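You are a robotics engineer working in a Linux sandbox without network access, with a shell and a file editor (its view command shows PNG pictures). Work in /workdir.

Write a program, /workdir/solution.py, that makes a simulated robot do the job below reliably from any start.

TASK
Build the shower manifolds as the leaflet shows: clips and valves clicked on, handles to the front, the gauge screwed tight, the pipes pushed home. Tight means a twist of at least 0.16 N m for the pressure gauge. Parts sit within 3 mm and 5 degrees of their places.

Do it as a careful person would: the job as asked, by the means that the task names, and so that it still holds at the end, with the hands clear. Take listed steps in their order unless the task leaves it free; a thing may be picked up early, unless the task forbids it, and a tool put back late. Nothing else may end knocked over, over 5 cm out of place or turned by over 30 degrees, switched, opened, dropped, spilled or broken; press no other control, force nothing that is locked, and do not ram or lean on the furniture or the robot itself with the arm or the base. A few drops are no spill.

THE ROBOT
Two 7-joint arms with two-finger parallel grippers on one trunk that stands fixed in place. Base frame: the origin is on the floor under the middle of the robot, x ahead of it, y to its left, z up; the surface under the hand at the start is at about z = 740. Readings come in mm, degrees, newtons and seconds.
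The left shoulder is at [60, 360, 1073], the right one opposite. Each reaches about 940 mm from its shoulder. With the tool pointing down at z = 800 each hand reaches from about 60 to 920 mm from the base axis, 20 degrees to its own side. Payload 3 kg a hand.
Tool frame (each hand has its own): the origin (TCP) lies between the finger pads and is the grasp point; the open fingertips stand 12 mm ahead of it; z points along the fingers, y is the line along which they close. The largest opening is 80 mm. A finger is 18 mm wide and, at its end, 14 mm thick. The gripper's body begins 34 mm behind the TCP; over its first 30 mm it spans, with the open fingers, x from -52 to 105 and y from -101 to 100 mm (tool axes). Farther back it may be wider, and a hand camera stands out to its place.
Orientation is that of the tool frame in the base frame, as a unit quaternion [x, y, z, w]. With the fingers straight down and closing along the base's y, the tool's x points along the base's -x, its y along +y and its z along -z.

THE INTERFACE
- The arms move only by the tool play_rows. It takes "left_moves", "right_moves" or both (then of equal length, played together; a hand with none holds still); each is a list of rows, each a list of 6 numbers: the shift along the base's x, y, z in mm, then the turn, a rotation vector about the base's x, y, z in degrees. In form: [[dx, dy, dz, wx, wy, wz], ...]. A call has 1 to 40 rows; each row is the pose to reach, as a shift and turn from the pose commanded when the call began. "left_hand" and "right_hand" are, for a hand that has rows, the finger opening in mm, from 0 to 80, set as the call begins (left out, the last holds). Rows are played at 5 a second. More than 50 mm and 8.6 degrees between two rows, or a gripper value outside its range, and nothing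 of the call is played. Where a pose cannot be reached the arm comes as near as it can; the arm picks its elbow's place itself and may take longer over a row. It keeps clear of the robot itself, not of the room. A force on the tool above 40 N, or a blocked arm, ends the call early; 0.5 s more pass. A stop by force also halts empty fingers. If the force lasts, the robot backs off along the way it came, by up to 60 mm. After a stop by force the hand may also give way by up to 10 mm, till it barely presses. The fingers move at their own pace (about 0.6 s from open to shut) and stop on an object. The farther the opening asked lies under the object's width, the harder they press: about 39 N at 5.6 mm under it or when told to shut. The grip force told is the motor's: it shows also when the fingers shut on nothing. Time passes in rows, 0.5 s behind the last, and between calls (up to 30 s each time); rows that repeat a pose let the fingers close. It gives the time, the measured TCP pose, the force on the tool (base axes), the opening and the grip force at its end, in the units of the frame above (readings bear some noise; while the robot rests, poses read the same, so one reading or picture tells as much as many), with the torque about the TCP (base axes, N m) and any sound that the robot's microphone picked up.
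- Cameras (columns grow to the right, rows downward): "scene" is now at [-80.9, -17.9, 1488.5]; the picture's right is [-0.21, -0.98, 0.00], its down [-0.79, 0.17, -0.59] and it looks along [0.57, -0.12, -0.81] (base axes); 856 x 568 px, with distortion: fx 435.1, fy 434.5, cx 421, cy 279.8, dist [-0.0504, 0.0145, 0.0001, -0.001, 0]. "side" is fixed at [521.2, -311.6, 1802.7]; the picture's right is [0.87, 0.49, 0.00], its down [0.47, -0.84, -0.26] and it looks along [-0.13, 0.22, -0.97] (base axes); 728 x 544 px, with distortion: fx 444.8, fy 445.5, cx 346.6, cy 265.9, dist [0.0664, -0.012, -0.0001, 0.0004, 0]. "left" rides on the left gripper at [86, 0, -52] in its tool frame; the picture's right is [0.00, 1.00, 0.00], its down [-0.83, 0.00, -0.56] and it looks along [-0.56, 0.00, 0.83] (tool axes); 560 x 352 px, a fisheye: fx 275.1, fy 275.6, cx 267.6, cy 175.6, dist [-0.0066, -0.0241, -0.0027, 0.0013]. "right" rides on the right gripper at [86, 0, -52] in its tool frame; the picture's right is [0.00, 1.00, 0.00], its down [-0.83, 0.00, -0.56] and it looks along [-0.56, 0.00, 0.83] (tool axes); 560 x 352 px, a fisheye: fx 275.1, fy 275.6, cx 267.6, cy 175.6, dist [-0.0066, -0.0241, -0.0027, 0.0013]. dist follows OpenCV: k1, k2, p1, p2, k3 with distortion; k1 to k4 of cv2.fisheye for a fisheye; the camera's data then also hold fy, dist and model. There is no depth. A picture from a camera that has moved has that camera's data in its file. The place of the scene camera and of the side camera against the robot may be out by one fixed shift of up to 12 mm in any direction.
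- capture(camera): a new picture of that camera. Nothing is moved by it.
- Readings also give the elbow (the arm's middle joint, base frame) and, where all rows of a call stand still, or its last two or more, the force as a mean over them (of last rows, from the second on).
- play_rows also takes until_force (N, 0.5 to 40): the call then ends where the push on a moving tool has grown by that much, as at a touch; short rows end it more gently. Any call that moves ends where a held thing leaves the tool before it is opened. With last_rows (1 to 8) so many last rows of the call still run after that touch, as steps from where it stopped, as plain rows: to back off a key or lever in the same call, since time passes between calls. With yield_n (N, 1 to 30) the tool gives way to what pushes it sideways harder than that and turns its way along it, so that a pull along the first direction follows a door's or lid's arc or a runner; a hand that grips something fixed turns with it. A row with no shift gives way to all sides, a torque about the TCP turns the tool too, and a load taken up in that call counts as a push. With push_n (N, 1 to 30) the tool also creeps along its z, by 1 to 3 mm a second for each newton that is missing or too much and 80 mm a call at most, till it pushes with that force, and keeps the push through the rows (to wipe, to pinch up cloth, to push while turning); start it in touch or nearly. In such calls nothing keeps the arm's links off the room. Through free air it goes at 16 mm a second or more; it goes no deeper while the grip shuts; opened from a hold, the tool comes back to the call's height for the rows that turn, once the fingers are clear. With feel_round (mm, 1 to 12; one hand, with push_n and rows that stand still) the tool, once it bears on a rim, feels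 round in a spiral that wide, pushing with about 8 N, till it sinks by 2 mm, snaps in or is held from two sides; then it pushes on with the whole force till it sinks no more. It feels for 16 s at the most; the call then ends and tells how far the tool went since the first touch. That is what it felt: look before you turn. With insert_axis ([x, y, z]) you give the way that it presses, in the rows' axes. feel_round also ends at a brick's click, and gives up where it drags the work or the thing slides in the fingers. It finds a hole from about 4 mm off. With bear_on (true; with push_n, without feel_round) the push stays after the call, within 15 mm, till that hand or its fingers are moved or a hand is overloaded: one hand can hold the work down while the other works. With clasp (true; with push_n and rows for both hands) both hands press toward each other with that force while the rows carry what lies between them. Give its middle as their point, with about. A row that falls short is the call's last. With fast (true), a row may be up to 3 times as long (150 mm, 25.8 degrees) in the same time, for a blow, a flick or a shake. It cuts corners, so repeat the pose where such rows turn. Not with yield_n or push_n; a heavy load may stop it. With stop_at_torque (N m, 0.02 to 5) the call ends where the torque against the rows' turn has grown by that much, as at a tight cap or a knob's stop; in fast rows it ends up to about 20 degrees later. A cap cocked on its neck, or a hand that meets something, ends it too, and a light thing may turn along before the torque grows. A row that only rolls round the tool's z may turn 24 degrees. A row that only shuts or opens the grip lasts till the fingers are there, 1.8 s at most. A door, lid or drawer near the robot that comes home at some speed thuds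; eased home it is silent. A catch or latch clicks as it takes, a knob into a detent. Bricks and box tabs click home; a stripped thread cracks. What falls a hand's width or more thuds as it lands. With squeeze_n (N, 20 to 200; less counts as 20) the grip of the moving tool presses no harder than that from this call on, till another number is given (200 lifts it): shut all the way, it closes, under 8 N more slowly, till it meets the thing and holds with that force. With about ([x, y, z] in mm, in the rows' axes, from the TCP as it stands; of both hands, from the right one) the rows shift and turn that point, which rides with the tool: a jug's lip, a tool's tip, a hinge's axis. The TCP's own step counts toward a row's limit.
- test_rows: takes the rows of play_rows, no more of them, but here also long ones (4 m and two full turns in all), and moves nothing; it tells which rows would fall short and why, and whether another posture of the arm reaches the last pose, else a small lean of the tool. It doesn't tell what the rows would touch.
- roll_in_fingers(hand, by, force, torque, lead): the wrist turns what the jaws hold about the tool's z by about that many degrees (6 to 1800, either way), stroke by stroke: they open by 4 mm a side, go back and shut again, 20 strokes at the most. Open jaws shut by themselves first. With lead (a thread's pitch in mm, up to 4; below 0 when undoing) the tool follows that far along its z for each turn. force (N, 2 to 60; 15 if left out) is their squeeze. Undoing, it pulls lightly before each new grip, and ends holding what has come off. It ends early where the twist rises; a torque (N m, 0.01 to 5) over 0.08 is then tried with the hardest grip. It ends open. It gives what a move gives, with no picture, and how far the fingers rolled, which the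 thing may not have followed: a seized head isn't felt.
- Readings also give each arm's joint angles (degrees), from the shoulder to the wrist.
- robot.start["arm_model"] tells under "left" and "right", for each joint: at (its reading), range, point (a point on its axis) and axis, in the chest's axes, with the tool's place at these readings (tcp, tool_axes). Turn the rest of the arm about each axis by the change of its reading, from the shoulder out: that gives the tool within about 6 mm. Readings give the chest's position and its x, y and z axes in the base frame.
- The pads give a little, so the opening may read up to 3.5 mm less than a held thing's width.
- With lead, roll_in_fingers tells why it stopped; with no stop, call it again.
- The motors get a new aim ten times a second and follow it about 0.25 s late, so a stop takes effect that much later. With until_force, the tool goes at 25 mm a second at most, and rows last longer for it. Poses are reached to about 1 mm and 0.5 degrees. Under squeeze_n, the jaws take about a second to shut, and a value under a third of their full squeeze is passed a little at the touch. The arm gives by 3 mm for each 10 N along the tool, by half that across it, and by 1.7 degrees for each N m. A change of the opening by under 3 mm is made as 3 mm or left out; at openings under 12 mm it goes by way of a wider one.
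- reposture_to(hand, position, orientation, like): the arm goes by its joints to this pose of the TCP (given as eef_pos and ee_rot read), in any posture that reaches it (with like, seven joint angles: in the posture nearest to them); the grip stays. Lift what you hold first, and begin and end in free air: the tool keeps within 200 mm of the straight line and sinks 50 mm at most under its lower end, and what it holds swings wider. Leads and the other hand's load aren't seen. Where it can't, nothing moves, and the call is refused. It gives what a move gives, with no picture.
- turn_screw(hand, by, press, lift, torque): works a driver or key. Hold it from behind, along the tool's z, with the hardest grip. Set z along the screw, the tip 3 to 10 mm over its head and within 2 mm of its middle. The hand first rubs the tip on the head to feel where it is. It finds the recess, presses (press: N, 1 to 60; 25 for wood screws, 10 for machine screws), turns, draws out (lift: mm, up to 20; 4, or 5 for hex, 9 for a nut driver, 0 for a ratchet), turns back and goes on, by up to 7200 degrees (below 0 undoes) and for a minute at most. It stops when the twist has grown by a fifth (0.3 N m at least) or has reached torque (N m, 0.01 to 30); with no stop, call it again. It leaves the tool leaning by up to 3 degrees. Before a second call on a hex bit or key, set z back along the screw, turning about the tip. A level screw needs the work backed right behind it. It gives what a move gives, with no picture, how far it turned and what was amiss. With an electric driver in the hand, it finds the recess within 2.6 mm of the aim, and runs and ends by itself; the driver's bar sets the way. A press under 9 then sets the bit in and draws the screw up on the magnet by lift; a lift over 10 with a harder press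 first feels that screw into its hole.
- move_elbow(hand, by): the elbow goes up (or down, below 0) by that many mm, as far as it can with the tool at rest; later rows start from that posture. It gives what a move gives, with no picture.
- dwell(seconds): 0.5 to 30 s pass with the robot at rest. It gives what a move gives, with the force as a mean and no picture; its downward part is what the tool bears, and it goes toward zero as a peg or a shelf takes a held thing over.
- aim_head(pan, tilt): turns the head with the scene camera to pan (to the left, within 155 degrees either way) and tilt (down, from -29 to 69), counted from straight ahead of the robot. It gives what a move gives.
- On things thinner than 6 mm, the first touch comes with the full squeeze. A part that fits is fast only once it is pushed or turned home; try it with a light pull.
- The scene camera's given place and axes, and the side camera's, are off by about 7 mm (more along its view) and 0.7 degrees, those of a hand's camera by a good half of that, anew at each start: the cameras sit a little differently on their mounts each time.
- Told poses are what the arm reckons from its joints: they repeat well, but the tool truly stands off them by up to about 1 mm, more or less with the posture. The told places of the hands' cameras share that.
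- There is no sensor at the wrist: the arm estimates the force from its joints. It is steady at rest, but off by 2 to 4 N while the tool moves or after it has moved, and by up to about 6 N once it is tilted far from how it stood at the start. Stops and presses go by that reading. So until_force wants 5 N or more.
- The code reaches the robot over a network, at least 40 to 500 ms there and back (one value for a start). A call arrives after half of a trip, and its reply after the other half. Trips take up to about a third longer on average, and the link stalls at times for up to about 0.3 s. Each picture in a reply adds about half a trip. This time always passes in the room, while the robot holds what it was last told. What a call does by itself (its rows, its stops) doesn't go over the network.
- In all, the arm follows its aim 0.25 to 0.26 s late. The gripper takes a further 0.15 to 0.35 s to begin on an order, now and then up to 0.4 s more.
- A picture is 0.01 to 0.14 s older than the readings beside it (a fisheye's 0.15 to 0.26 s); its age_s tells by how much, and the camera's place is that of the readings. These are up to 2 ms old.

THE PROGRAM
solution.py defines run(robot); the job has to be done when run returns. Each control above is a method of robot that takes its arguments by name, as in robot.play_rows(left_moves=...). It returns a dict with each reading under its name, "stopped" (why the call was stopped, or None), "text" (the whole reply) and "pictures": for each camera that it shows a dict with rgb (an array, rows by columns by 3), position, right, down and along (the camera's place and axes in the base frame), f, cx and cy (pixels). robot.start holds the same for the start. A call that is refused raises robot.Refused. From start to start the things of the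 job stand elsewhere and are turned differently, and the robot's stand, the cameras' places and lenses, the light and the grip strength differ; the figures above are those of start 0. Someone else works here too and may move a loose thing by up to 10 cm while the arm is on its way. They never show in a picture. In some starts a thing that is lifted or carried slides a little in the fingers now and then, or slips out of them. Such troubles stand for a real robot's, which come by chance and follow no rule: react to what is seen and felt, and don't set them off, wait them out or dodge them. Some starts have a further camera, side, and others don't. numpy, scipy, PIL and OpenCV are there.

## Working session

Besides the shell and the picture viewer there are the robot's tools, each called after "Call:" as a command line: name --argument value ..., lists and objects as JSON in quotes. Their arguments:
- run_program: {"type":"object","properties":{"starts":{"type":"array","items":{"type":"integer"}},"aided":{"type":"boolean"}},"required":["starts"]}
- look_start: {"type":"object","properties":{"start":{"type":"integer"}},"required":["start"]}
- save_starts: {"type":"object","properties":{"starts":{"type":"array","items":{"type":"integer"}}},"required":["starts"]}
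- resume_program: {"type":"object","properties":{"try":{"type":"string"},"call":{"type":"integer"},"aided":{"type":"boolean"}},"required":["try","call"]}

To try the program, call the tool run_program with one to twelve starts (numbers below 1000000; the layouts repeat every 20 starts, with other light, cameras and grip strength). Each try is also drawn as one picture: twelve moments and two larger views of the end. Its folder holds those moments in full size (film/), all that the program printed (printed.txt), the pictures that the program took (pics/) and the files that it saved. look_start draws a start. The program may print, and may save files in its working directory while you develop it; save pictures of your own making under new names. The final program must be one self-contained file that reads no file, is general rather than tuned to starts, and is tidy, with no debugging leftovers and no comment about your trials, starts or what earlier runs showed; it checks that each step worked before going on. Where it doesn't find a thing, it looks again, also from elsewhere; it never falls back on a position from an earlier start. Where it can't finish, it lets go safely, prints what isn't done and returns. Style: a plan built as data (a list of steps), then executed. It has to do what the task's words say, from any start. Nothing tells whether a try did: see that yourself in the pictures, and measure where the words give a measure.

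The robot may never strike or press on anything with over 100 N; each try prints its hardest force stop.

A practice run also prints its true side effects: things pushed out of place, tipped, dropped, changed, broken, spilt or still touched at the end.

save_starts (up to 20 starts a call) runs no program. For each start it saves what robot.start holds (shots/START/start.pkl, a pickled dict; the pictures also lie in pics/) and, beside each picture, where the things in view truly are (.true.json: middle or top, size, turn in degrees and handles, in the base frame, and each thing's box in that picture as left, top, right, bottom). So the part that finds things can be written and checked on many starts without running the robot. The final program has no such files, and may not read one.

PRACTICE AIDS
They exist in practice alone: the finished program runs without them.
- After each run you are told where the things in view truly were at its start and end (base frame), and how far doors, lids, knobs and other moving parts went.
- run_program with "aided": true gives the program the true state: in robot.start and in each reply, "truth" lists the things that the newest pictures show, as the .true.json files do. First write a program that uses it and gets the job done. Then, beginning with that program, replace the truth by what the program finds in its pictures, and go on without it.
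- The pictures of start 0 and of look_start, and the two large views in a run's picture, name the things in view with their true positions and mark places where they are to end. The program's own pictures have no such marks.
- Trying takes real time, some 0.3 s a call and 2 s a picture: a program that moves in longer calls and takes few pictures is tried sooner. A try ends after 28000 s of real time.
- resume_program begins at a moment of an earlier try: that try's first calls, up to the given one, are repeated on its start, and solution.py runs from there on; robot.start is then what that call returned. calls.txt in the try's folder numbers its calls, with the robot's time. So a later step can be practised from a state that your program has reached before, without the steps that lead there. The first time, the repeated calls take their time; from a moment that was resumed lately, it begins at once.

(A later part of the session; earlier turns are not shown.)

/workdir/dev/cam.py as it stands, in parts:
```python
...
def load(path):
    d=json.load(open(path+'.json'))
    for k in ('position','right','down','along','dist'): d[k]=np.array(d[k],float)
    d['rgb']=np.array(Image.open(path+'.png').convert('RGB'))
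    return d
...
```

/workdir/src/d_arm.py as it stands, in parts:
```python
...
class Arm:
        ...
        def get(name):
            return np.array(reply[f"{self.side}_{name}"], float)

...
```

```bash
cd /workdir && python3 - <<'P'
import glob,pickle,numpy as np,os
for run in sorted(glob.glob('runs/0*')):
    best=None
    for f in sorted(glob.glob(run+'/p[0-9]*.pkl'))[::-1]:
        try: t=pickle.load(open(f,'rb')).get('truth')
        except Exception: continue
        if not t: break
        t=t if isinstance(t,list) else t.get('things',t)
        v=[x for x in t if 'valve' in x['name'] and abs(x['centre'][2]-821)<2]
        c=[x for x in t if 'clip' in x['name'] and abs(x['centre'][2]-777.5)<1]
        m=[x for x in t if 'manifold' in x['name']]
        if len(v)>=3 and len(c)==4 and len(m)==2: best=(f,v,c,m); break
    if best:
        f,v,c,m=best
        print(f); 
        for x in m+c+v: print('   ',x['name'],x['centre'],x['yaw'])
P
```

```text
runs/012_start10/p083.pkl
    hot manifold [605.0, -140.0, 784.0] -90.0
    cold manifold [496.0, -140.0, 784.0] -90.0
    saddle clip [605.0, -68.0, 777.0] -90.0
    saddle clip [605.0, -252.0, 777.0] 90.0
    saddle clip [495.0, -252.0, 778.0] -90.0
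    saddle clip [495.0, -68.0, 777.0] -90.0
    red push-fit valve [598.0, -106.0, 821.0] -90.0
    red push-fit valve [598.0, -161.0, 821.0] -89.0
    blue push-fit valve [488.0, -105.0, 821.0] -91.0
    blue push-fit valve [488.0, -160.0, 821.0] -91.0
    blue push-fit valve [488.0, -215.0, 821.0] -91.0
runs/015_start24/p091.pkl
    hot manifold [555.0, 60.0, 784.0] -90.0
    cold manifold [445.0, 60.0, 784.0] -90.0
    saddle clip [555.0, -52.0, 777.0] -90.0
    saddle clip [445.0, 132.0, 777.0] -90.0
    saddle clip [445.0, -52.0, 777.0] -90.0
    saddle clip [555.0, 132.0, 777.0] -90.0
    red push-fit valve [547.0, 39.0, 821.0] -90.0
    red push-fit valve [548.0, 94.0, 821.0] -90.0
    blue push-fit valve [438.0, 94.0, 821.0] -90.0
    blue push-fit valve [437.0, 39.0, 821.0] -90.0
    blue push-fit valve [438.0, -16.0, 821.0] -89.0
runs/015_start32/p091.pkl
    hot manifold [555.0, -40.0, 784.0] -90.0
    cold manifold [445.0, -40.0, 784.0] -90.0
    saddle clip [445.0, 33.0, 777.0] -90.0
    saddle clip [555.0, 33.0, 777.0] -90.0
    saddle clip [445.0, -151.0, 777.0] -90.0
    saddle clip [555.0, -151.0, 777.0] 89.0
    red push-fit valve [547.0, -6.0, 821.0] -90.0
    red push-fit valve [547.0, -61.0, 821.0] -90.0
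    blue push-fit valve [437.0, -116.0, 821.0] -90.0
    blue push-fit valve [437.0, -61.0, 821.0] -90.0
    blue push-fit valve [438.0, -1.0, 821.0] -129.0
runs/015_start35/p098.pkl
    hot manifold [605.0, -38.0, 784.0] -90.0
    cold manifold [495.0, -40.0, 784.0] -90.0
    saddle clip [605.0, 32.0, 777.0] 90.0
    saddle clip [495.0, -152.0, 777.0] -90.0
    saddle clip [495.0, 32.0, 777.0] -90.0
    saddle clip [605.0, -152.0, 777.0] 90.0
    red push-fit valve [597.0, -4.0, 821.0] -90.0
    red push-fit valve [597.0, -59.0, 821.0] -90.0
    blue push-fit valve [487.0, -61.0, 821.0] -90.0
    blue push-fit valve [487.0, -117.0, 821.0] 92.0
    blue push-fit valve [487.0, -6.0, 821.0] -91.0
runs/017_start23/p085.pkl
    hot manifold [505.0, -139.0, 784.0] -90.0
    cold manifold [395.0, -139.0, 784.0] -90.0
    saddle clip [505.0, -66.0, 777.0] -90.0
    saddle clip [505.0, -250.0, 777.0] 90.0
    saddle clip [395.0, -67.0, 777.0] -90.0
    saddle clip [395.0, -251.0, 777.0] -90.0
    red push-fit valve [498.0, -160.0, 821.0] -90.0
    red push-fit valve [498.0, -105.0, 821.0] -90.0
    blue push-fit valve [388.0, -160.0, 821.0] -90.0
    blue push-fit valve [388.0, -215.0, 821.0] -89.0
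    blue push-fit valve [388.0, -105.0, 821.0] -89.0
runs/017_start25/p108.pkl
    hot manifold [606.0, 10.0, 784.0] -90.0
    cold manifold [495.0, 10.0, 784.0] -90.0
    saddle clip [495.0, -102.0, 777.0] 90.0
    saddle clip [495.0, 82.0, 777.0] -91.0
    saddle clip [605.0, 82.0, 777.0] -90.0
    saddle clip [605.0, -102.0, 777.0] 91.0
    red push-fit valve [598.0, 45.0, 821.0] -94.0
    red push-fit valve [598.0, -11.0, 821.0] -89.0
    blue push-fit valve [487.0, 44.0, 821.0] -90.0
    blue push-fit valve [487.0, -12.0, 821.0] -92.0
    blue push-fit valve [487.0, -67.0, 821.0] -89.0
runs/017_start28/p100.pkl
    hot manifold [555.0, 60.0, 784.0] -90.0
    cold manifold [445.0, 60.0, 784.0] -90.0
    saddle clip [445.0, -52.0, 777.0] -90.0
    saddle clip [555.0, 132.0, 777.0] -90.0
    saddle clip [555.0, -52.0, 777.0] 90.0
    saddle clip [445.0, 132.0, 777.0] -90.0
    red push-fit valve [547.0, 39.0, 821.0] -90.0
    red push-fit valve [547.0, 94.0, 821.0] -90.0
    blue push-fit valve [438.0, 94.0, 821.0] -90.0
    blue push-fit valve [438.0, -16.0, 821.0] -92.0
    blue push-fit valve [438.0, 39.0, 821.0] -89.0
runs/017_start47/p098.pkl
    hot manifold [505.0, -91.0, 784.0] -90.0
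    cold manifold [395.0, -90.0, 784.0] -90.0
    saddle clip [395.0, -18.0, 777.0] 90.0
    saddle clip [395.0, -202.0, 777.0] 89.0
    saddle clip [505.0, -18.0, 777.0] 90.0
    saddle clip [505.0, -202.0, 777.0] 90.0
    red push-fit valve [497.0, -56.0, 821.0] -91.0
    red push-fit valve [497.0, -111.0, 821.0] -93.0
    blue push-fit valve [388.0, -166.0, 821.0] -89.0
    blue push-fit valve [388.0, -111.0, 821.0] -90.0
    blue push-fit valve [388.0, -56.0, 821.0] -90.0
runs/018_start47/p087.pkl
    hot manifold [505.0, -91.0, 784.0] -90.0
    cold manifold [395.0, -90.0, 784.0] -90.0
    saddle clip [395.0, -18.0, 777.0] 90.0
    saddle clip [395.0, -202.0, 777.0] 89.0
    saddle clip [505.0, -18.0, 777.0] 90.0
    saddle clip [505.0, -202.0, 777.0] 90.0
    red push-fit valve [497.0, -56.0, 821.0] -91.0
    red push-fit valve [497.0, -112.0, 821.0] -93.0
    blue push-fit valve [388.0, -166.0, 821.0] -89.0
    blue push-fit valve [388.0, -111.0, 821.0] -90.0
    blue push-fit valve [388.0, -56.0, 821.0] -90.0
runs/019_start47/p093.pkl
    hot manifold [505.0, -91.0, 784.0] -90.0
    cold manifold [395.0, -90.0, 784.0] -90.0
    saddle clip [395.0, -18.0, 777.0] 90.0
    saddle clip [395.0, -202.0, 777.0] 89.0
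    saddle clip [505.0, -18.0, 777.0] 90.0
    saddle clip [505.0, -202.0, 777.0] 90.0
    red push-fit valve [497.0, -56.0, 821.0] -91.0
    red push-fit valve [497.0, -111.0, 821.0] -92.0
    blue push-fit valve [388.0, -166.0, 821.0] -89.0
    blue push-fit valve [388.0, -111.0, 821.0] -90.0
    blue push-fit valve [388.0, -56.0, 821.0] -90.0
runs/020_start47/p091.pkl
    hot manifold [505.0, -90.0, 784.0] -90.0
    cold manifold [395.0, -90.0, 784.0] -90.0
    saddle clip [395.0, -18.0, 777.0] 90.0
    saddle clip [395.0, -202.0, 777.0] 89.0
    saddle clip [505.0, -18.0, 777.0] 90.0
    saddle clip [505.0, -202.0, 777.0] 90.0
    red push-fit valve [497.0, -56.0, 821.0] -91.0
    red push-fit valve [497.0, -111.0, 821.0] -93.0
    blue push-fit valve [388.0, -166.0, 821.0] -89.0
    blue push-fit valve [388.0, -111.0, 821.0] -90.0
    blue push-fit valve [388.0, -56.0, 821.0] -90.0
runs/021_start47/p118.pkl
    hot manifold [505.0, -91.0, 784.0] -90.0
    cold manifold [395.0, -91.0, 784.0] -90.0
    saddle clip [395.0, -18.0, 777.0] 90.0
    saddle clip [395.0, -202.0, 777.0] 89.0
    saddle clip [505.0, -18.0, 777.0] 90.0
    saddle clip [505.0, -202.0, 777.0] 90.0
    red push-fit valve [497.0, -56.0, 821.0] -91.0
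    red push-fit valve [497.0, -111.0, 821.0] -93.0
    blue push-fit valve [388.0, -167.0, 821.0] -90.0
    blue push-fit valve [388.0, -111.0, 821.0] -91.0
    blue push-fit valve [388.0, -57.0, 821.0] -90.0
runs/022_start100/p099.pkl
    hot manifold [505.0, -89.0, 784.0] -90.0
    cold manifold [395.0, -90.0, 784.0] -90.0
    saddle clip [395.0, -201.0, 777.0] -89.0
    saddle clip [505.0, -17.0, 777.0] -90.0
    saddle clip [395.0, -17.0, 777.0] -90.0
    saddle clip [505.0, -201.0, 777.0] 90.0
    red push-fit valve [498.0, -110.0, 821.0] -94.0
    red push-fit valve [498.0, -55.0, 821.0] -90.0
    blue push-fit valve [387.0, -56.0, 821.0] -89.0
    blue push-fit valve [388.0, -110.0, 821.0] -93.0
    blue push-fit valve [388.0, -166.0, 821.0] -89.0
runs/022_start101/p082.pkl
    hot manifold [605.0, -140.0, 784.0] -90.0
    cold manifold [495.0, -139.0, 784.0] -90.0
    saddle clip [605.0, -252.0, 777.0] 90.0
    saddle clip [605.0, -68.0, 777.0] -90.0
    saddle clip [495.0, -68.0, 777.0] -90.0
    saddle clip [495.0, -252.0, 777.0] -90.0
    red push-fit valve [597.0, -106.0, 821.0] -90.0
    red push-fit valve [597.0, -161.0, 821.0] -91.0
    blue push-fit valve [488.0, -105.0, 821.0] -90.0
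    blue push-fit valve [488.0, -160.0, 821.0] -90.0
    blue push-fit valve [488.0, -215.0, 821.0] -90.0
runs/022_start102/p088.pkl
    hot manifold [605.0, 12.0, 784.0] -90.0
    cold manifold [496.0, 10.0, 784.0] -90.0
    saddle clip [495.0, -102.0, 777.0] 90.0
    saddle clip [605.0, 82.0, 777.0] -90.0
    saddle clip [495.0, 82.0, 777.0] -90.0
    saddle clip [605.0, -102.0, 777.0] 90.0
    red push-fit valve [598.0, 46.0, 821.0] -91.0
    red push-fit valve [598.0, -9.0, 821.0] -91.0
    blue push-fit valve [488.0, 44.0, 821.0] -91.0
    blue push-fit valve [488.0, -65.0, 821.0] -91.0
    blue push-fit valve [488.0, -11.0, 821.0] -91.0
runs/022_start104/p096.pkl
    hot manifold [555.0, 62.0, 784.0] -90.0
    cold manifold [445.0, 60.0, 784.0] -90.0
    saddle clip [555.0, -52.0, 777.0] -90.0
    saddle clip [445.0, 132.0, 777.0] -90.0
    saddle clip [555.0, 132.0, 777.0] -91.0
    saddle clip [445.0, -52.0, 777.0] -90.0
    red push-fit valve [548.0, 42.0, 821.0] -91.0
    red push-fit valve [547.0, 96.0, 821.0] -90.0
    blue push-fit valve [438.0, 94.0, 821.0] -89.0
    blue push-fit valve [438.0, 39.0, 821.0] -89.0
    blue push-fit valve [438.0, -15.0, 821.0] -91.0
runs/022_start106/p088.pkl
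    hot manifold [605.0, -140.0, 784.0] -90.0
    cold manifold [495.0, -140.0, 784.0] -90.0
    saddle clip [605.0, -68.0, 777.0] -90.0
    saddle clip [495.0, -252.0, 777.0] 90.0
    saddle clip [605.0, -252.0, 777.0] 90.0
    saddle clip [495.0, -68.0, 777.0] -90.0
    red push-fit valve [598.0, -106.0, 821.0] -91.0
    red push-fit valve [597.0, -161.0, 821.0] -91.0
    blue push-fit valve [487.0, -106.0, 821.0] -90.0
    blue push-fit valve [487.0, -216.0, 821.0] -90.0
    blue push-fit valve [487.0, -161.0, 821.0] -91.0
runs/022_start109/p095.pkl
    hot manifold [555.0, 10.0, 784.0] -90.0
    cold manifold [445.0, 10.0, 784.0] -90.0
    saddle clip [555.0, -102.0, 778.0] -90.0
    saddle clip [445.0, 82.0, 777.0] -90.0
    saddle clip [555.0, 82.0, 777.0] -90.0
    saddle clip [445.0, -102.0, 777.0] -90.0
    red push-fit valve [547.0, 44.0, 821.0] -90.0
    red push-fit valve [547.0, -11.0, 821.0] -89.0
    blue push-fit valve [437.0, 44.0, 821.0] -90.0
    blue push-fit valve [437.0, -67.0, 821.0] -91.0
    blue push-fit valve [437.0, -12.0, 821.0] -89.0
runs/022_start111/p231.pkl
    hot manifold [555.0, -40.0, 784.0] -90.0
    cold manifold [446.0, -40.0, 784.0] -90.0
    saddle clip [445.0, 33.0, 777.0] -90.0
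    saddle clip [555.0, 33.0, 777.0] -90.0
    saddle clip [445.0, -151.0, 777.0] 90.0
    saddle clip [555.0, -151.0, 777.0] 90.0
    red push-fit valve [548.0, -6.0, 822.0] -90.0
    red push-fit valve [547.0, -61.0, 821.0] -89.0
    blue push-fit valve [438.0, -61.0, 821.0] -90.0
    blue push-fit valve [438.0, -5.0, 821.0] -91.0
runs/022_start112/p089.pkl
    hot manifold [555.0, -41.0, 784.0] -90.0
    cold manifold [445.0, -40.0, 784.0] -90.0
    saddle clip [555.0, 32.0, 777.0] -91.0
    saddle clip [445.0, -152.0, 777.0] -90.0
    saddle clip [445.0, 32.0, 777.0] -90.0
    saddle clip [555.0, -152.0, 778.0] 90.0
    red push-fit valve [548.0, -6.0, 821.0] -92.0
    red push-fit valve [548.0, -62.0, 821.0] -91.0
    blue push-fit valve [438.0, -116.0, 821.0] -90.0
    blue push-fit valve [438.0, -61.0, 821.0] -90.0
    blue push-fit valve [438.0, -6.0, 821.0] -91.0
runs/022_start113/p082.pkl
    hot manifold [554.0, 11.0, 784.0] -90.0
    cold manifold [445.0, 11.0, 784.0] -90.0
    saddle clip [554.0, -102.0, 777.0] -90.0
    saddle clip [445.0, 82.0, 777.0] -90.0
    saddle clip [555.0, 82.0, 777.0] -91.0
    saddle clip [444.0, -102.0, 777.0] -90.0
    red push-fit valve [547.0, 46.0, 821.0] -91.0
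    red push-fit valve [547.0, -10.0, 821.0] -89.0
    blue push-fit valve [437.0, -11.0, 821.0] -89.0
    blue push-fit valve [437.0, -65.0, 821.0] -89.0
    blue push-fit valve [438.0, 45.0, 821.0] -91.0
runs/022_start114/p084.pkl
    hot manifold [555.0, -140.0, 784.0] -90.0
    cold manifold [446.0, -138.0, 784.0] -90.0
    saddle clip [445.0, -68.0, 777.0] -90.0
    saddle clip [445.0, -252.0, 777.0] -90.0
    saddle clip [555.0, -68.0, 777.0] -90.0
    saddle clip [555.0, -252.0, 778.0] 90.0
    red push-fit valve [548.0, -161.0, 821.0] -91.0
    red push-fit valve [547.0, -106.0, 821.0] -90.0
    blue push-fit valve [438.0, -214.0, 821.0] -89.0
    blue push-fit valve [438.0, -159.0, 821.0] -90.0
    blue push-fit valve [438.0, -104.0, 821.0] -90.0
runs/024_start203/p089.pkl
    hot manifold [505.0, -140.0, 784.0] -90.0
    cold manifold [395.0, -141.0, 784.0] -90.0
    saddle clip [505.0, -68.0, 777.0] -90.0
    saddle clip [505.0, -252.0, 777.0] 90.0
    saddle clip [395.0, -68.0, 777.0] -90.0
    saddle clip [395.0, -252.0, 777.0] -90.0
    red push-fit valve [497.0, -161.0, 821.0] -90.0
    red push-fit valve [497.0, -106.0, 821.0] -90.0
    blue push-fit valve [388.0, -161.0, 821.0] -93.0
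    blue push-fit valve [388.0, -217.0, 821.0] -89.0
    blue push-fit valve [388.0, -107.0, 821.0] -90.0
runs/024_start205/p090.pkl
    hot manifold [605.0, 10.0, 784.0] -90.0
    cold manifold [495.0, 10.0, 784.0] -90.0
    saddle clip [495.0, -102.0, 777.0] 90.0
    saddle clip [605.0, 82.0, 777.0] -91.0
    saddle clip [495.0, 82.0, 777.0] -90.0
    saddle clip [605.0, -102.0, 777.0] 91.0
    red push-fit valve [597.0, 44.0, 821.0] -91.0
    red push-fit valve [597.0, -11.0, 821.0] -89.0
    blue push-fit valve [487.0, 44.0, 821.0] -90.0
    blue push-fit valve [487.0, -11.0, 821.0] -91.0
    blue push-fit valve [488.0, -66.0, 821.0] -89.0
runs/024_start207/p098.pkl
    hot manifold [505.0, -89.0, 784.0] -90.0
    cold manifold [395.0, -91.0, 784.0] -90.0
    saddle clip [395.0, -18.0, 777.0] 90.0
    saddle clip [395.0, -202.0, 777.0] 90.0
    saddle clip [505.0, -18.0, 777.0] 90.0
    saddle clip [505.0, -202.0, 777.0] 90.0
    red push-fit valve [497.0, -55.0, 821.0] -90.0
    red push-fit valve [497.0, -110.0, 821.0] -89.0
    blue push-fit valve [388.0, -167.0, 821.0] -89.0
    blue push-fit valve [387.0, -112.0, 821.0] -89.0
    blue push-fit valve [387.0, -57.0, 821.0] -90.0
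runs/024_start208/p090.pkl
    hot manifold [555.0, 60.0, 784.0] -90.0
    cold manifold [445.0, 61.0, 784.0] -90.0
    saddle clip [445.0, -52.0, 777.0] -90.0
    saddle clip [445.0, 132.0, 777.0] -90.0
    saddle clip [555.0, -52.0, 777.0] 90.0
    saddle clip [555.0, 132.0, 777.0] -90.0
    red push-fit valve [547.0, 39.0, 821.0] -91.0
    red push-fit valve [547.0, 94.0, 821.0] -91.0
    blue push-fit valve [437.0, 95.0, 821.0] -90.0
    blue push-fit valve [437.0, -15.0, 821.0] -88.0
    blue push-fit valve [437.0, 40.0, 821.0] -90.0
runs/024_start210/p080.pkl
    hot manifold [604.0, -140.0, 784.0] -90.0
    cold manifold [495.0, -139.0, 784.0] -90.0
    saddle clip [495.0, -68.0, 777.0] -90.0
    saddle clip [495.0, -252.0, 777.0] -90.0
    saddle clip [605.0, -68.0, 777.0] -90.0
    saddle clip [605.0, -252.0, 777.0] -89.0
    red push-fit valve [596.0, -106.0, 821.0] -90.0
    red push-fit valve [596.0, -162.0, 821.0] -89.0
    blue push-fit valve [487.0, -215.0, 821.0] -91.0
    blue push-fit valve [487.0, -160.0, 821.0] -91.0
    blue push-fit valve [487.0, -105.0, 821.0] -91.0
runs/024_start215/p086.pkl
    hot manifold [605.0, -40.0, 784.0] -90.0
    cold manifold [495.0, -39.0, 784.0] -90.0
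    saddle clip [605.0, 32.0, 777.0] 90.0
    saddle clip [495.0, -152.0, 777.0] -90.0
    saddle clip [495.0, 32.0, 777.0] -90.0
    saddle clip [605.0, -152.0, 777.0] 89.0
    red push-fit valve [597.0, -6.0, 821.0] -91.0
    red push-fit valve [597.0, -61.0, 821.0] -89.0
    blue push-fit valve [487.0, -60.0, 821.0] -91.0
    blue push-fit valve [487.0, -115.0, 821.0] -89.0
    blue push-fit valve [487.0, -5.0, 821.0] -91.0
runs/024_start216/p084.pkl
    hot manifold [555.0, -40.0, 784.0] -90.0
    cold manifold [445.0, -40.0, 784.0] -90.0
    saddle clip [555.0, 32.0, 777.0] -90.0
    saddle clip [445.0, -152.0, 777.0] -90.0
    saddle clip [555.0, -152.0, 777.0] 90.0
    saddle clip [445.0, 32.0, 777.0] -90.0
    red push-fit valve [547.0, -6.0, 821.0] -91.0
    red push-fit valve [548.0, -61.0, 821.0] -90.0
    blue push-fit valve [438.0, -116.0, 821.0] -90.0
    blue push-fit valve [438.0, -61.0, 821.0] -89.0
    blue push-fit valve [438.0, -6.0, 821.0] -90.0
runs/024_start218/p082.pkl
    hot manifold [505.0, -39.0, 784.0] -90.0
    cold manifold [395.0, -40.0, 784.0] -90.0
    saddle clip [505.0, -152.0, 777.0] -90.0
    saddle clip [505.0, 32.0, 777.0] -90.0
    saddle clip [395.0, 32.0, 777.0] -90.0
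    saddle clip [395.0, -152.0, 777.0] -90.0
    red push-fit valve [497.0, -60.0, 821.0] -91.0
    red push-fit valve [497.0, -5.0, 821.0] -90.0
    blue push-fit valve [388.0, -6.0, 821.0] -91.0
    blue push-fit valve [388.0, -116.0, 821.0] -93.0
    blue push-fit valve [388.0, -61.0, 821.0] -90.0
```

```bash
cd /workdir && cat dev/all.sh; ls /tmp/stub/9_32/ 2>/dev/null | head -3; grep -nE 'TROUBLE|SLIP|MOVED|^##' /tmp/stub/9_32/log.txt | tail -22 | cut -c1-170
```

```text
#!/bin/bash
# all.sh seed troubles layouts...
export OMP_NUM_THREADS=1 OPENBLAS_NUM_THREADS=1; s=$1; t=$2; shift; shift
printf '%s\n' "$@" | xargs -P2 -I{} sh -c "timeout 400 python3 /workdir/dev/stub.py {} $s $t 2>&1 | tail -${TAIL:-8} | cut -c1-200 > /tmp/stub_out_{}; cat /tmp/stub_out_{}"
ck_1.bin
ck_10.bin
ck_11.bin
338:## check before the pipes
368:## red pipe 1
376:  [560.2] R at [552.8   2.7 956.4] ypr [ 0. -0. 30.] err [0. 0. 0.] F [0. 0. 0.] T [0.0, 0.0, 0.0] op 0.0 g 0 q [ 36  18   0 112   0  50   6] SLIP left the tool 
377:!! TROUBLE red pipe 1 the red pipe slipped out of the fingers
384:## red pipe 1
407:## red pipe 2
408:!! TROUBLE red pipe 2 no hand can get at a red pipe
415:## red pipe 2
416:!! TROUBLE red pipe 2 no hand can get at a red pipe
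422:## red pipe 2
423:!! TROUBLE red pipe 2 no hand can get at a red pipe
429:## red pipe 2
430:!! TROUBLE red pipe 2 no hand can get at a red pipe
436:## red pipe 2
437:!! TROUBLE red pipe 2 no hand can get at a red pipe
443:## red pipe 2
444:!! TROUBLE red pipe 2 no hand can get at a red pipe
450:## red pipe 2
451:!! TROUBLE red pipe 2 no hand can get at a red pipe
452:!! MOVED red pipe [508.6  25.  753.6]
458:## red pipe 2
459:!! TROUBLE red pipe 2 no hand can get at a red pipe
```

```bash
cd /workdir && cat src/j_handle.py
```

```text
# ---------------------------------------------------------------- taking and holding

def hover(part, tool):
    """The tool's pose, drawn up along the pads till the fingertips are well over the part."""
    up = EZ - tool.R[2, 1] * tool.R[:, 1]
    return tool.shifted(up / up[2] * max(part.points[:, 2].max() + 26 - tool.t[2], 30))


def close_in(arm, part, approach, tool):
    """Brings the open fingers round the part. Where they meet something, they keep closer to it on one side, then the other."""
    narrower = arm.opening - 4
    for aside in (0, 1.5, -1.5):
        route = [pose.shifted(aside * tool.R[:, 1]) for pose in (approach, tool)]
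        if aside:
            arm.move(route[0], opening=narrower, rest=2)
        if not arm.move(*route, step=8, until_force=9) or arm.pose.gap(route[1])[0] < 3:
            return
        arm.withdraw(approach.t - arm.pose.t)
    raise Lost(f"the fingers met something on their way to the {part}", part.middle)


def examine(crew, valve):
    """Looks at a lying valve from close by and square to its axis, to tell its ends apart."""
    arm, others = crew.nearest(valve.middle), crew.bench.solids(valve)
    yaw = wrap(-arm.outward * heading(valve.pose.R[:, 2]) + 60, 180) + 30
    views = crew.look_round(arm, valve.middle, [(175, yaw, tilt) for tilt in (5, 30)])
    valve.examined = True
    if views:
        share = settle(valve, views, others)
        log("  examine", round(share, 2), valve.middle, valve.pose.R[2])  #DEV
        if share < 0.5:
            crew.forget(valve)
            raise Lost(f"the {valve} is not where it was", valve.middle)
        valve.pose = tell_ends(valve, views, others)


def pick(crew, part, stance):
    """Looks closely at a loose part and lifts it. Leaves it and tells so if it is turned otherwise than was thought."""
    (arm, guise, hold), thought, bench = stance, part.pose, crew.bench
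    crew.travel(arm, hover(part, guise @ hold.tool), opening=hold.opening)
    views = [arm.look()]
    pose, share = locate(part, views, bench.solids(part), shift=3, lift=0.4, lean=0.4, spin=3, reach=8)
    log("  pick", part, round(share, 2), pose(MIDDLE[part.kind]) - part.middle, rotvec(pose.R @ part.pose.R.T), "hold", hold.tool.t, rotvec(hold.tool.R), round(hold.cost))  #DEV
    if share < (0.4 if part.confirmed else 0.52):
        crew.forget(part)
        raise Lost(f"the {part} is not where it was", part.middle)
    part.pose, tool = pose, pose @ thought.inv() @ guise @ hold.tool
    if pose.gap(thought)[1] > 12:
        return False
    for other in bench.loose:
        near = other is not part and np.linalg.norm(other.middle - part.middle) < 130
        if near and not other.confirmed and is_gone(other, views, bench.solids(other)):
            crew.forget(other)
            raise Lost(f"a {other} is not where it was", other.middle)
    if Space(bench, bench.obstacles(part)).room(outfit(tool, hold.opening), ENOUGH) < 0:
        raise Trouble(f"the {part} lies too close to something for that grip")
    close_in(arm, part, hover(part, tool), tool)
    arm.take(part, hold)
    crew.forget(part)
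    if arm.move(tool.shifted(32 * EZ), step=12) not in (None, "short"):
        arm.release()
        arm.withdraw(50 * EZ)
        raise Lost(f"the {part} did not come up", part.middle)
    return True


def likely_slides(view, part, tool, grip, others):
    """The shifts and tilts between the pads of the tool, as six numbers each, at which the part's borders show best."""
    steps = np.arange(-15, 15.1, 1.5)
    shifts, found = vec(*[(x, 0, z) for x in steps for z in steps]), []
    for tilt in np.arange(-36, 36.1, 2):
        borders = outline(view, placed(part.shape, tool @ Pose(R=turn(tilt * EY)) @ grip), others + view.blockers, view.pose, 7)
        if len(borders.u) > 12:
            pixels, across = view.project(borders.points[:, None] + shifts @ tool.R.T), 2.5 * borders.normal[:, None]
            shown = contrast(borders.inner, view.sample(pixels - across), view.sample(pixels + across))
            score = (shown * view.inside(pixels)).mean(0)
            found.append((score.max(), vec(*shifts[score.argmax()], 0, tilt, 0)))
    return [slide for _, slide in sorted(found, key=lambda pair: -pair[0])[:5]]


def check_grip(arm, view, others):
    """Finds from the picture how the part sits in the fingers, unless it shows end on. Tells whether it has slid."""
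    part, doubt = arm.part, arm.doubt
    if part.kind in ("valve", "pipe") and angle(arm.grip.R[:, 2] * np.sign(arm.grip.R[0, 2]), CAMERA.t) < 35:
        return False
    down = -view.tool.R[2] * vec(1, 0, 1) if view.tool.R[2, 2] < -0.7 else EZ

    def moved(x):
        return Pose().nudged(x[:6]).shifted(x[7] * down) @ arm.grip @ level((0, 0, 0), x[6])

    def fitted(play, tilt, sag, spans, start=np.zeros(8)):
        sigma = (play, 0.2 * doubt, play, 0.15, tilt, 0.4, {"valve": 4.0, "clip": 1.2}.get(part.kind, 0), sag)
        x, share, count = fit(lambda x: [(view.pose, placed(part.shape, view.tool @ moved(x)))], sigma, [view], others,
                              spans, bloom=float(part.kind != "clip"), start=start)
        return share * min(1.0, count / 30), x

    def best(fits):
        return max(fits, key=lambda pair: pair[0])

    share, x = best(fitted(0.6 * doubt, 0.5 * doubt, 0, spans) for spans in ((3, 3, 2), (8, 5, 3, 2)))
    log("  grip", round(share, 2), x)  #DEV
    starts = [x] + [vec(*slide, 0, 0) for slide in (likely_slides(view, part, view.tool, arm.grip, []) if share < 0.8 else [])]
    for play, tilt in ((0.6 * doubt, 0.5 * doubt), (0.6 * doubt, 10), (6, 10)):
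        better, slid = best(fitted(play, tilt, 10, (6, 4, 3, 2), start) for start in starts)
        log("  loose", round(better, 2), slid)  #DEV
        distance, turned = moved(slid).gap(moved(x))
        if better > max(share + 0.07, 0.55) and (distance > 1.5 or turned > 2):
            share, x = better, slid
    grip = moved(x) if share > 0.4 else arm.grip
    distance, turned = grip.gap(arm.grip)
    arm.grip, arm.doubt = grip, 1.0
    return distance > 5 or turned > 6


def watch_grip(holder, view):
    """Finds from the other hand's picture how the part sits in the holder's fingers. Gives the share of it that shows."""
    part, hand = holder.part, placed(hand_solids(holder.opening, 1.5), holder.goal)

    def fitted(grip):
        part.pose = holder.goal @ grip
        return refine(part, [view], hand, shift=2, lift=2, lean=2, spin=2, reach=12)

    pose, share = fitted(holder.grip)
    log("  meet", round(share, 2), part.pose.inv()(pose.t), rotvec(part.pose.R.T @ pose.R))  #DEV
    for slide in likely_slides(view, part, holder.goal, holder.grip, hand) if share < 0.7 else []:
        slid, better = fitted(Pose().nudged(slide) @ holder.grip)
        if better > max(share + 0.05, 0.6):
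            pose, share = slid, better
            log("  slid", round(share, 2), (holder.goal.inv() @ pose).t - holder.grip.t, rotvec((holder.goal.inv() @ pose).R @ holder.grip.R.T))  #DEV
    if share > 0.4:
        holder.grip = holder.goal.inv() @ pose
    return share


def hand_over(crew, giver, stance, meeting):
    """The other hand takes the part over in the air."""
    (taker, _, hold), part = stance, giver.part
    crew.travel(giver, meeting @ giver.grip.inv())
    if check_grip(giver, giver.look(), []):
        giver.move(meeting @ giver.grip.inv(), step=15)
    crew.travel(taker, backed(giver.goal @ giver.grip @ hold.tool, 45), opening=hold.opening)
    if watch_grip(giver, taker.look()) < 0.4:
        raise Trouble(f"the {taker.side} hand does not see the {part} in the other")
    part.pose = giver.goal @ giver.grip
    tool = part.pose @ hold.tool
    if passing(tool, hold.opening, outfit(giver.goal, giver.opening)) < 0:
        raise Trouble(f"the {part} has slid too far to be handed over")
    close_in(taker, part, backed(tool, 35), tool)
    taker.take(part, hold, doubt=2.5)
    giver.release()
    giver.withdraw(-60 * giver.goal.R[:, 2])


def set_down(crew, stance):
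    """Puts the held part down gently."""
    (arm, pose, hold), bench = stance, crew.bench
    part, tool = arm.part, pose @ hold.tool
    crew.travel(arm, tool.shifted(32 * EZ))
    check_grip(arm, arm.look(), bench.solids())
    righted = pose @ arm.grip.inv()
    righted = righted.shifted(lacking(righted, hold.width, bench) * EZ)
    if righted.gap(tool)[1] < 25 and Space(bench, bench.obstacles()).room(outfit(righted, hold.opening), ENOUGH) > 0:
        tool = righted
    arm.move(tool.shifted(22 * EZ), tool.shifted(-5 * EZ), step=4, until_force=6)
    arm.release()
    part.pose, part.confirmed = pose, False
    bench.loose.append(part)
    arm.withdraw(45 * EZ)


def put_away(crew, arm):
    """Frees the hand of what it holds."""
    arm.part.pose = arm.pose @ arm.grip
    planner = Planner(crew, arm.part)
    for worst in (30.0, 1000.0):
        for hold in (Hold(arm.grip.inv(), arm.hold.width), arm.hold):
            way = planner.put_aside([(0.0, Stance(arm, arm.part.pose, hold))], worst=worst)
            if way:
                return set_down(crew, way.end)
    raise Trouble(f"there is no place to put the {arm.part} down")


def choose_way(crew, parts, seats):
    """The best way to bring one of the parts onto a seat, or None."""
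    planners = [Planner(crew, part) for part in parts if part.pose.gap(part.squared)[1] < 12]
    ways = [way for p in planners if (way := p.direct(p.part.pose, seats))]
    for part in [] if ways else parts:
        if part.kind == "valve" and part.lying and not part.examined:
            examine(crew, part)
    ways = ways or [way for p in planners if (way := p.handed_on(p.part.pose, seats))]
    return min(ways, key=lambda way: way.cost, default=None)


def fetch(crew, step):
    """Gets a part for the step into a hand, held as it is mounted. Gives the stance in which that is done."""
    seats = [crew.bench.seat(step) @ guise for guise in upright_guises(step.sort[0])]
    for _ in range(8):
        parts = [part for part in crew.bench.loose if part.sort == step.sort]
        if not parts:
            raise Lost(f"no part for the {step.name} is in sight", seats[0].t)
        onward = choose_way(crew, parts, seats)
        way = onward or making_room(crew, parts, seats)
        log("  way", "mount" if onward else "ASIDE", way.part, round(way.cost), way.start.arm.side, way.end.arm.side, way.part.middle, way.end.pose.t, way.meeting and way.meeting.t)  #DEV
        if pick(crew, way.part, way.start):
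            if way.meeting:
                hand_over(crew, way.start.arm, way.end, way.meeting)
            if onward:
                return way.end
            set_down(crew, way.end)
    raise Trouble(f"no part for the {step.name} can be got at")
```

```bash
cd /workdir && cat src/i_hold.py
```

```text
# ---------------------------------------------------------------- choosing grips

ENOUGH, LEAST = 6.0, 1.5
ROUND = range(0, 360, 15)
LEANS = (0, 12, -12, 24)


def crowding(gap):
    """What it costs to work with no more than this gap."""
    return 6 * (ENOUGH - min(gap, ENOUGH)) if gap >= LEAST else np.inf


class Hold:
    """A way to hold a part: the tool's pose in the part's frame and the width between the pads."""

    def __init__(self, tool, width, cost=0.0):
        self.tool, self.width, self.cost = tool, width, cost
        self.opening, self.narrowest = min(width + 13, 80) if width else 0, max(width - 8, width / 2)


def usable(kind, holds):
    """Those of the holds in which the open hand keeps clear of the part itself."""
    for hold in holds:
        hold.cost += crowding(clearance(hold.tool.inv()(POINTS[kind]), hand_solids(hold.opening), ENOUGH) + 1.5)
    return [hold for hold in holds if hold.cost < np.inf]


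def from_above(at, width, yaws, leans=LEANS, cost=0.0):
    return [Hold(Pose(at, facing(yaw, lean)), width, cost + abs(lean)) for yaw in yaws for lean in leans]


MOUNTING_HOLDS = {kind: usable(kind, holds) for kind, holds in {
    "manifold": from_above((-14, 0, 19), 24, (0, 180), (0, 10, -10)) + from_above((12, 0, 19), 24, (0, 180), (10, -10), 5),
    "clip": from_above((0, 0, 28), 51, (90, -90)),
    "gauge": from_above((0, 0, 37), 50, ROUND, (0,)),
    "valve": from_above((0, 0, 58), 25.4, ROUND),
    "pipe": from_above((0, 0, 78), 15.5, ROUND)}.items()}

# Where else the pads can take a part: a point, the line along which they close (None: any across its axis), width, cost.
PINCHES = {
    "manifold": [((-27.5, y, z), line, 30.5, 0) for y, z, line in ((0, 18, EY), (0, 6, EY), (-6, 12, EZ), (6, 12, EZ))],
    "clip": [((0, 0, 3), EX, 51, 0), ((0, 0, 18), EX, 51, 0), ((0, 0, 26), EY, 15.4, 5), ((0, 0, 27.4), EZ, 4.8, 10)]
    + [((x, 0, z), line, width, 15) for x in (-23.4, 23.4) for z, line, width in ((12, EX, 3.9), (3, EY, 15.4))],
    "gauge": [((0, 0, 11), None, 21, 0), ((0, 0, 36), None, 50, 0)],
    "valve": [((0, 0, 2), None, 25.4, 0), ((0, 0, 61), None, 25.4, 0), ((0, 0, 32), EZ, 64, 5),
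              ((-7.9, 0, 32), EX, 38.6, 20)],
    "pipe": [((0, 0, z), None, 15.5, 0) for z in (12, 30, 45, 60, 78)],
}

# The other poses, in a part's own frame, in which it looks the same; FREE_TURNING parts do at any turn as well.
GUISES = {"manifold": [Pose()], "clip": [Pose(), level((0, 0, 0), 180)], "gauge": [Pose()],
          "valve": [Pose()], "pipe": [Pose(), Pose((0, 0, 90), turn(180 * EX))]}
FREE_TURNING = ("gauge", "pipe")


def upright_guises(kind):
    if kind in FREE_TURNING:
        return [level((0, 0, 0), yaw) for yaw in range(0, 360, 30)]
    return [guise for guise in GUISES[kind] if guise.R[2, 2] > 0]


def lacking(tool, width, bench):
    """How much higher the tool has to be for its fingertips to clear the floor."""
    tips = tool([(x, side * (width / 2 + y), 12) for x in (-9, 9) for side in (-1, 1) for y in (0, 18)])
    return max((bench.floor(tips) + 1 - tips[:, 2]).max(), 0)


def resting_holds(kind, pose, bench):
    """The holds from above that a part offers as it rests, with the fingertips off the floor."""
    holds, axis = [], pose.R[:, 2]
    for point, line, width, cost in PINCHES[kind]:
        if line is not None:
            lines = [pose.R @ line]
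        elif abs(axis[2]) > 0.9:
            lines = [pose.R @ turn(yaw * EZ) @ EX for yaw in range(0, 180, 20)]
        else:
            lines = [turn(roll * axis) @ unit(np.cross(axis, EZ)) for roll in (0, 10, -10)]
        for y in [side * y for y in lines for side in (-1, 1) if abs(y[2]) < 0.5]:
            z, roll = unit(y[2] * y - EZ), abs(90 - angle(y, EZ))
            for lean in LEANS + (-24, 36):
                tool = Pose(pose(point), np.column_stack([np.cross(y, z), y, z]) @ turn(lean * EY))
                lack = lacking(tool, width, bench)
                if lack < 7.5:
                    holds.append(Hold(pose.inv() @ tool.shifted(lack * EZ), width, cost + abs(lean) + 2 * roll + lack))
    return usable(kind, holds)


def nearest_rest(kind, up):
    """The resting pose in which this direction of the part comes nearest to pointing up."""
    turns = upright_guises(kind) if kind in FREE_TURNING else [Pose()]
    guises = GUISES[kind] + [END_FOR_END] * (kind == "valve")
    return max((resting @ guise @ spin for resting, _, _ in RESTS[kind] for guise in guises for spin in turns),
               key=lambda pose: pose.R[2] @ up)


def passing(tool, opening, solids):
    """The least gap to the solids while the hand comes straight in to the pose, or leaves it."""
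    points = surface_points(outfit(tool, opening), 6.0)
    return min(clearance(points - back * tool.R[:, 2], solids, ENOUGH) for back in (0, 12, 24, 36, 48))


def cheapest(options, surcharge):
    """Of (estimate, option) pairs the one that costs least with its surcharge: (cost, option)."""
    best = (np.inf, None)
    for estimate, option in sorted(options, key=lambda pair: pair[0]):
        if estimate >= best[0]:
            break
        cost = estimate + surcharge(option)
        if cost < best[0]:
            best = (cost, option)
    return best


# A hand in a hold on a part that is at a pose.
Stance = namedtuple("Stance", "arm pose hold")
# How a part gets from one stance to another; if two hands share the work, they meet with the part at that pose.
Way = namedtuple("Way", "cost part start end meeting")


class Planner:
    """Finds ways to move one part among the others."""

    def __init__(self, crew, part, *without):
        self.crew, self.bench, self.part, self.known = crew, crew.bench, part, {}
        self.space = Space(self.bench, self.bench.obstacles(part, *without))

    def estimate(self, stance):
        """The cost of a stance as far as it is quickly told: a lean, a twisted wrist, the other arm's side."""
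        arm, tool = stance.arm, stance.pose @ stance.hold.tool
        across = (self.bench.plate.t[1] - tool.t[1]) * arm.outward
        if across > 300 or tool.R[2, 2] > -0.7:
            return np.inf
        yaw = abs(wrap(heading(-tool.R[:, 0]) + 25 * arm.outward))
        return stance.hold.cost + 0.05 * yaw + 0.3 * max(yaw - 100, 0) + 0.3 * max(across - 130, 0)

    def judge(self, stance):
        """The rest of its cost: want of room or reach, and having failed there before."""
        arm, tool = stance.arm, stance.pose @ stance.hold.tool
        cost = crowding(self.space.room(outfit(tool, stance.hold.opening), ENOUGH))
        for up in (0, 60, 110):
            pose = arm.kin.eased(tool.shifted(up * EZ))
            joints = arm.kin.solve(pose, 2.0) if cost < np.inf and (up or pose.gap(tool)[1] < 0.5) else None
            if joints is None:
                return np.inf
            cost += max(joints[3] - 163, 0) + max(30 - joints[3], 0) / 2 + pose.gap(tool)[1]
        gaps = [pose.gap(tool) for who, pose in self.crew.failed if who is arm]
        return cost + 25 * sum(distance < 70 and turned < 20 for distance, turned in gaps)

    def surcharge(self, stances):
        total = 0.0
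        for stance in stances:
            if total < np.inf and stance not in self.known:
                self.known[stance] = self.judge(stance)
            total += self.known.get(stance, 0.0)
        return total

    def best(self, stances, count=1):
        """The few cheapest of the stances that work, as (cost, stance)."""
        options, chosen = [(self.estimate(stance), stance) for stance in stances], []
        while len(chosen) < count:
            cost, stance = cheapest(options, lambda s: self.surcharge([s]))
            if stance is None:
                break
            chosen.append((cost, stance))
            options = [option for option in options if option[1] is not stance]
        return chosen

    def direct(self, pose, seats):
        """One hand takes the part as it is to be mounted."""
        starts = [Stance(arm, pose @ guise, hold) for guise in GUISES[self.part.kind]
                  for arm in self.crew.arms.values() for hold in MOUNTING_HOLDS[self.part.kind]]
        options = [(first + self.estimate(end), (start, end)) for start in starts
                   if (first := self.estimate(start)) < np.inf for end in [start._replace(pose=s) for s in seats]]
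        cost, stances = cheapest(options, self.surcharge)
        return Way(cost, self.part, *stances, None) if stances else None

    def handed_on(self, pose, seats):
        """One hand takes the part as it lies, and the other takes it over as it is to be mounted."""
        kind = self.part.kind
        for arm in sorted(self.crew.arms.values(), key=lambda a: (self.bench.plate.t[1] - pose.t[1]) * a.outward):
            starts = [Stance(arm, guise, hold) for guise in [pose @ g for g in GUISES[kind] if g.R[2, 2] < 0] + [pose]
                      for hold in resting_holds(kind, guise, self.bench)
                      if np.linalg.norm(hold.tool.t - MOUNTING_HOLDS[kind][-1].tool.t) > 23 and hold.tool.R[2, 0] < 0.5]
            starts = self.best(starts, 4)
            ends = [Stance(self.crew.other(arm), seat, hold) for seat in seats for hold in MOUNTING_HOLDS[kind]]
            ends = self.best(ends, 8) if starts else []
            pairs = [(first + second, start, end) for first, start in starts for second, end in ends]
            for cost, start, end in sorted(pairs, key=lambda pair: pair[0]):
                meeting = self.meeting(start, end)
                if meeting:
                    return Way(cost + 100, self.part, start, end, meeting)
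        return None

    def meeting(self, *stances):
        """A pose of the part in the air at which both hands can hold it, or None."""
        left, right = sorted(stances, key=lambda stance: stance.arm.side)
        hands = [outfit(stance.hold.tool, stance.hold.opening) for stance in (left, right)]
        for moving, holding in ((left.hold, right.hold), (right.hold, left.hold)):
            if passing(moving.tool, moving.opening, outfit(holding.tool, holding.width)) < 3:
                return None
        a, b = left.hold.tool.R[:, 2], right.hold.tool.R[:, 2]
        y = unit(b - a)
        up = -(a + b) if angle(a, b) < 160 else left.hold.tool.R[:, 0]
        x = unit(np.cross(y, up))
        frame = np.array([x, y, np.cross(x, y)])
        for roll, pitch in ((0, 0), (15, 0), (-15, 0), (0, -25), (0, -60), (0, 25), (0, -90), (0, 90), (0, 180)):
            R = turn(pitch * EY) @ turn(roll * EX) @ frame
            for height in (130, 160, 190, 230, 270):
                for spot in ((470, 0), (470, -90), (470, 90)):
                    pose = Pose(vec(*spot, self.bench.table + height) - R @ MIDDLE[self.part.kind], R)
                    if (all(self.space.room(placed(hand, pose), 22) >= 22 for hand in hands)
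                            and all(s.arm.kin.solve(backed(pose @ s.hold.tool, back), 12) is not None
                                    for s in stances for back in (0, 60))):
                        return pose
        return None

    def to_seat(self, pose, seats):
        return self.direct(pose, seats) or self.handed_on(pose, seats)

    def free_spots(self, avoid):
        """Level places on the trays and the plate with room about them, as (cost, point). A manifold goes on the rails."""
        bench, points = self.bench, self.space.points
        spots = [tray((x, y, 0)) for tray in bench.trays.values() for x in range(-120, 121, 15) for y in range(-75, 76, 15)]
        if self.part.kind == "manifold" and "left" in bench.trays:
            spots = [bench.trays["left"]((14, y, RAIL - 2)) for y in range(-15, 76, 15)]
        spots = np.array(spots + [bench.plate((x, -142, 0)) for x in (-60, 0, 60)])
        low, tall = (cKDTree(points[points[:, 2] > bench.table + z, :2]).query(spots[:, :2])[0] for z in (14, 45))
        costs = 0.05 * np.linalg.norm(spots - self.part.middle, axis=1) + 2 * np.maximum(45 - low, 0)
        costs += 0.3 * np.maximum(120 - tall, 0)
        chosen = []
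        for cost, spot in sorted(zip(costs, spots), key=lambda pair: pair[0]):
            if (len(chosen) < 12 and all(np.linalg.norm(spot - other) > 40 for _, other in chosen)
                    and (avoid is None or np.linalg.norm((spot - avoid)[:2]) > 140)):
                chosen.append((cost, spot))
        return chosen

    def put_aside(self, starts, seats=None, avoid=None, worst=30.0):
        """From one of the (cost, stance) pairs to a free spot: one from which it gets to a seat, or one far from a point."""
        options, spots, yaws = [], self.free_spots(avoid), range(0, 360, 180 if self.part.kind == "manifold" else 30)
        for first, start in starts:
            tool, width = start.hold.tool, start.hold.width
            resting = nearest_rest(self.part.kind, -tool.R[:, 2])
            for second, spot in spots:
                hold = Hold(tool.shifted(lacking(Pose(spot) @ resting @ tool, width, self.bench) * resting.R[2]), width)
                ends = [Stance(start.arm, level(spot, yaw) @ resting, hold) for yaw in yaws]
                options += [(first + second + self.estimate(end), (start, end)) for end in ends]
        for cost, (start, end) in sorted(options, key=lambda pair: pair[0])[:300]:
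            if (cost < np.inf and self.space.room(placed(self.part.shape, end.pose.shifted(6 * EZ)), ENOUGH) > 5
                    and self.surcharge([end]) < worst and (seats is None or self.to_seat(end.pose, seats))):
                return Way(cost, self.part, start, end, None)
        return None

    def aside(self, seats=None, avoid=None):
        """A way to move the part from where it rests to a free spot."""
        kind, pose = self.part.kind, self.part.squared
        holds = resting_holds(kind, pose, self.bench) + MOUNTING_HOLDS[kind]
        return self.put_aside(self.best([Stance(a, pose, h) for a in self.crew.arms.values() for h in holds], 3), seats, avoid)


def making_room(crew, parts, seats):
    """A way to shift one of the parts, or else a neighbour that hems it in, so that it can be mounted afterwards."""
    for part in parts:
        way = Planner(crew, part).aside(seats)
        if way:
            return way
    pairs = [(np.linalg.norm((other.middle - part.middle)[:2]), part, other)
             for part in parts for other in crew.bench.loose if other is not part]
    pairs = [pair[1:] for pair in sorted(pairs, key=lambda pair: pair[0]) if pair[0] < 140]
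    freeing = (pair for pair in pairs if Planner(crew, *pair).to_seat(pair[0].pose, seats))
    for candidates in (freeing, pairs):
        for part, other in candidates:
            way = Planner(crew, other).aside(avoid=part.middle)
            if way:
                return way
    crew.forget(parts[0])
    raise Lost(f"no hand can get at a {parts[0]}", parts[0].middle)
```

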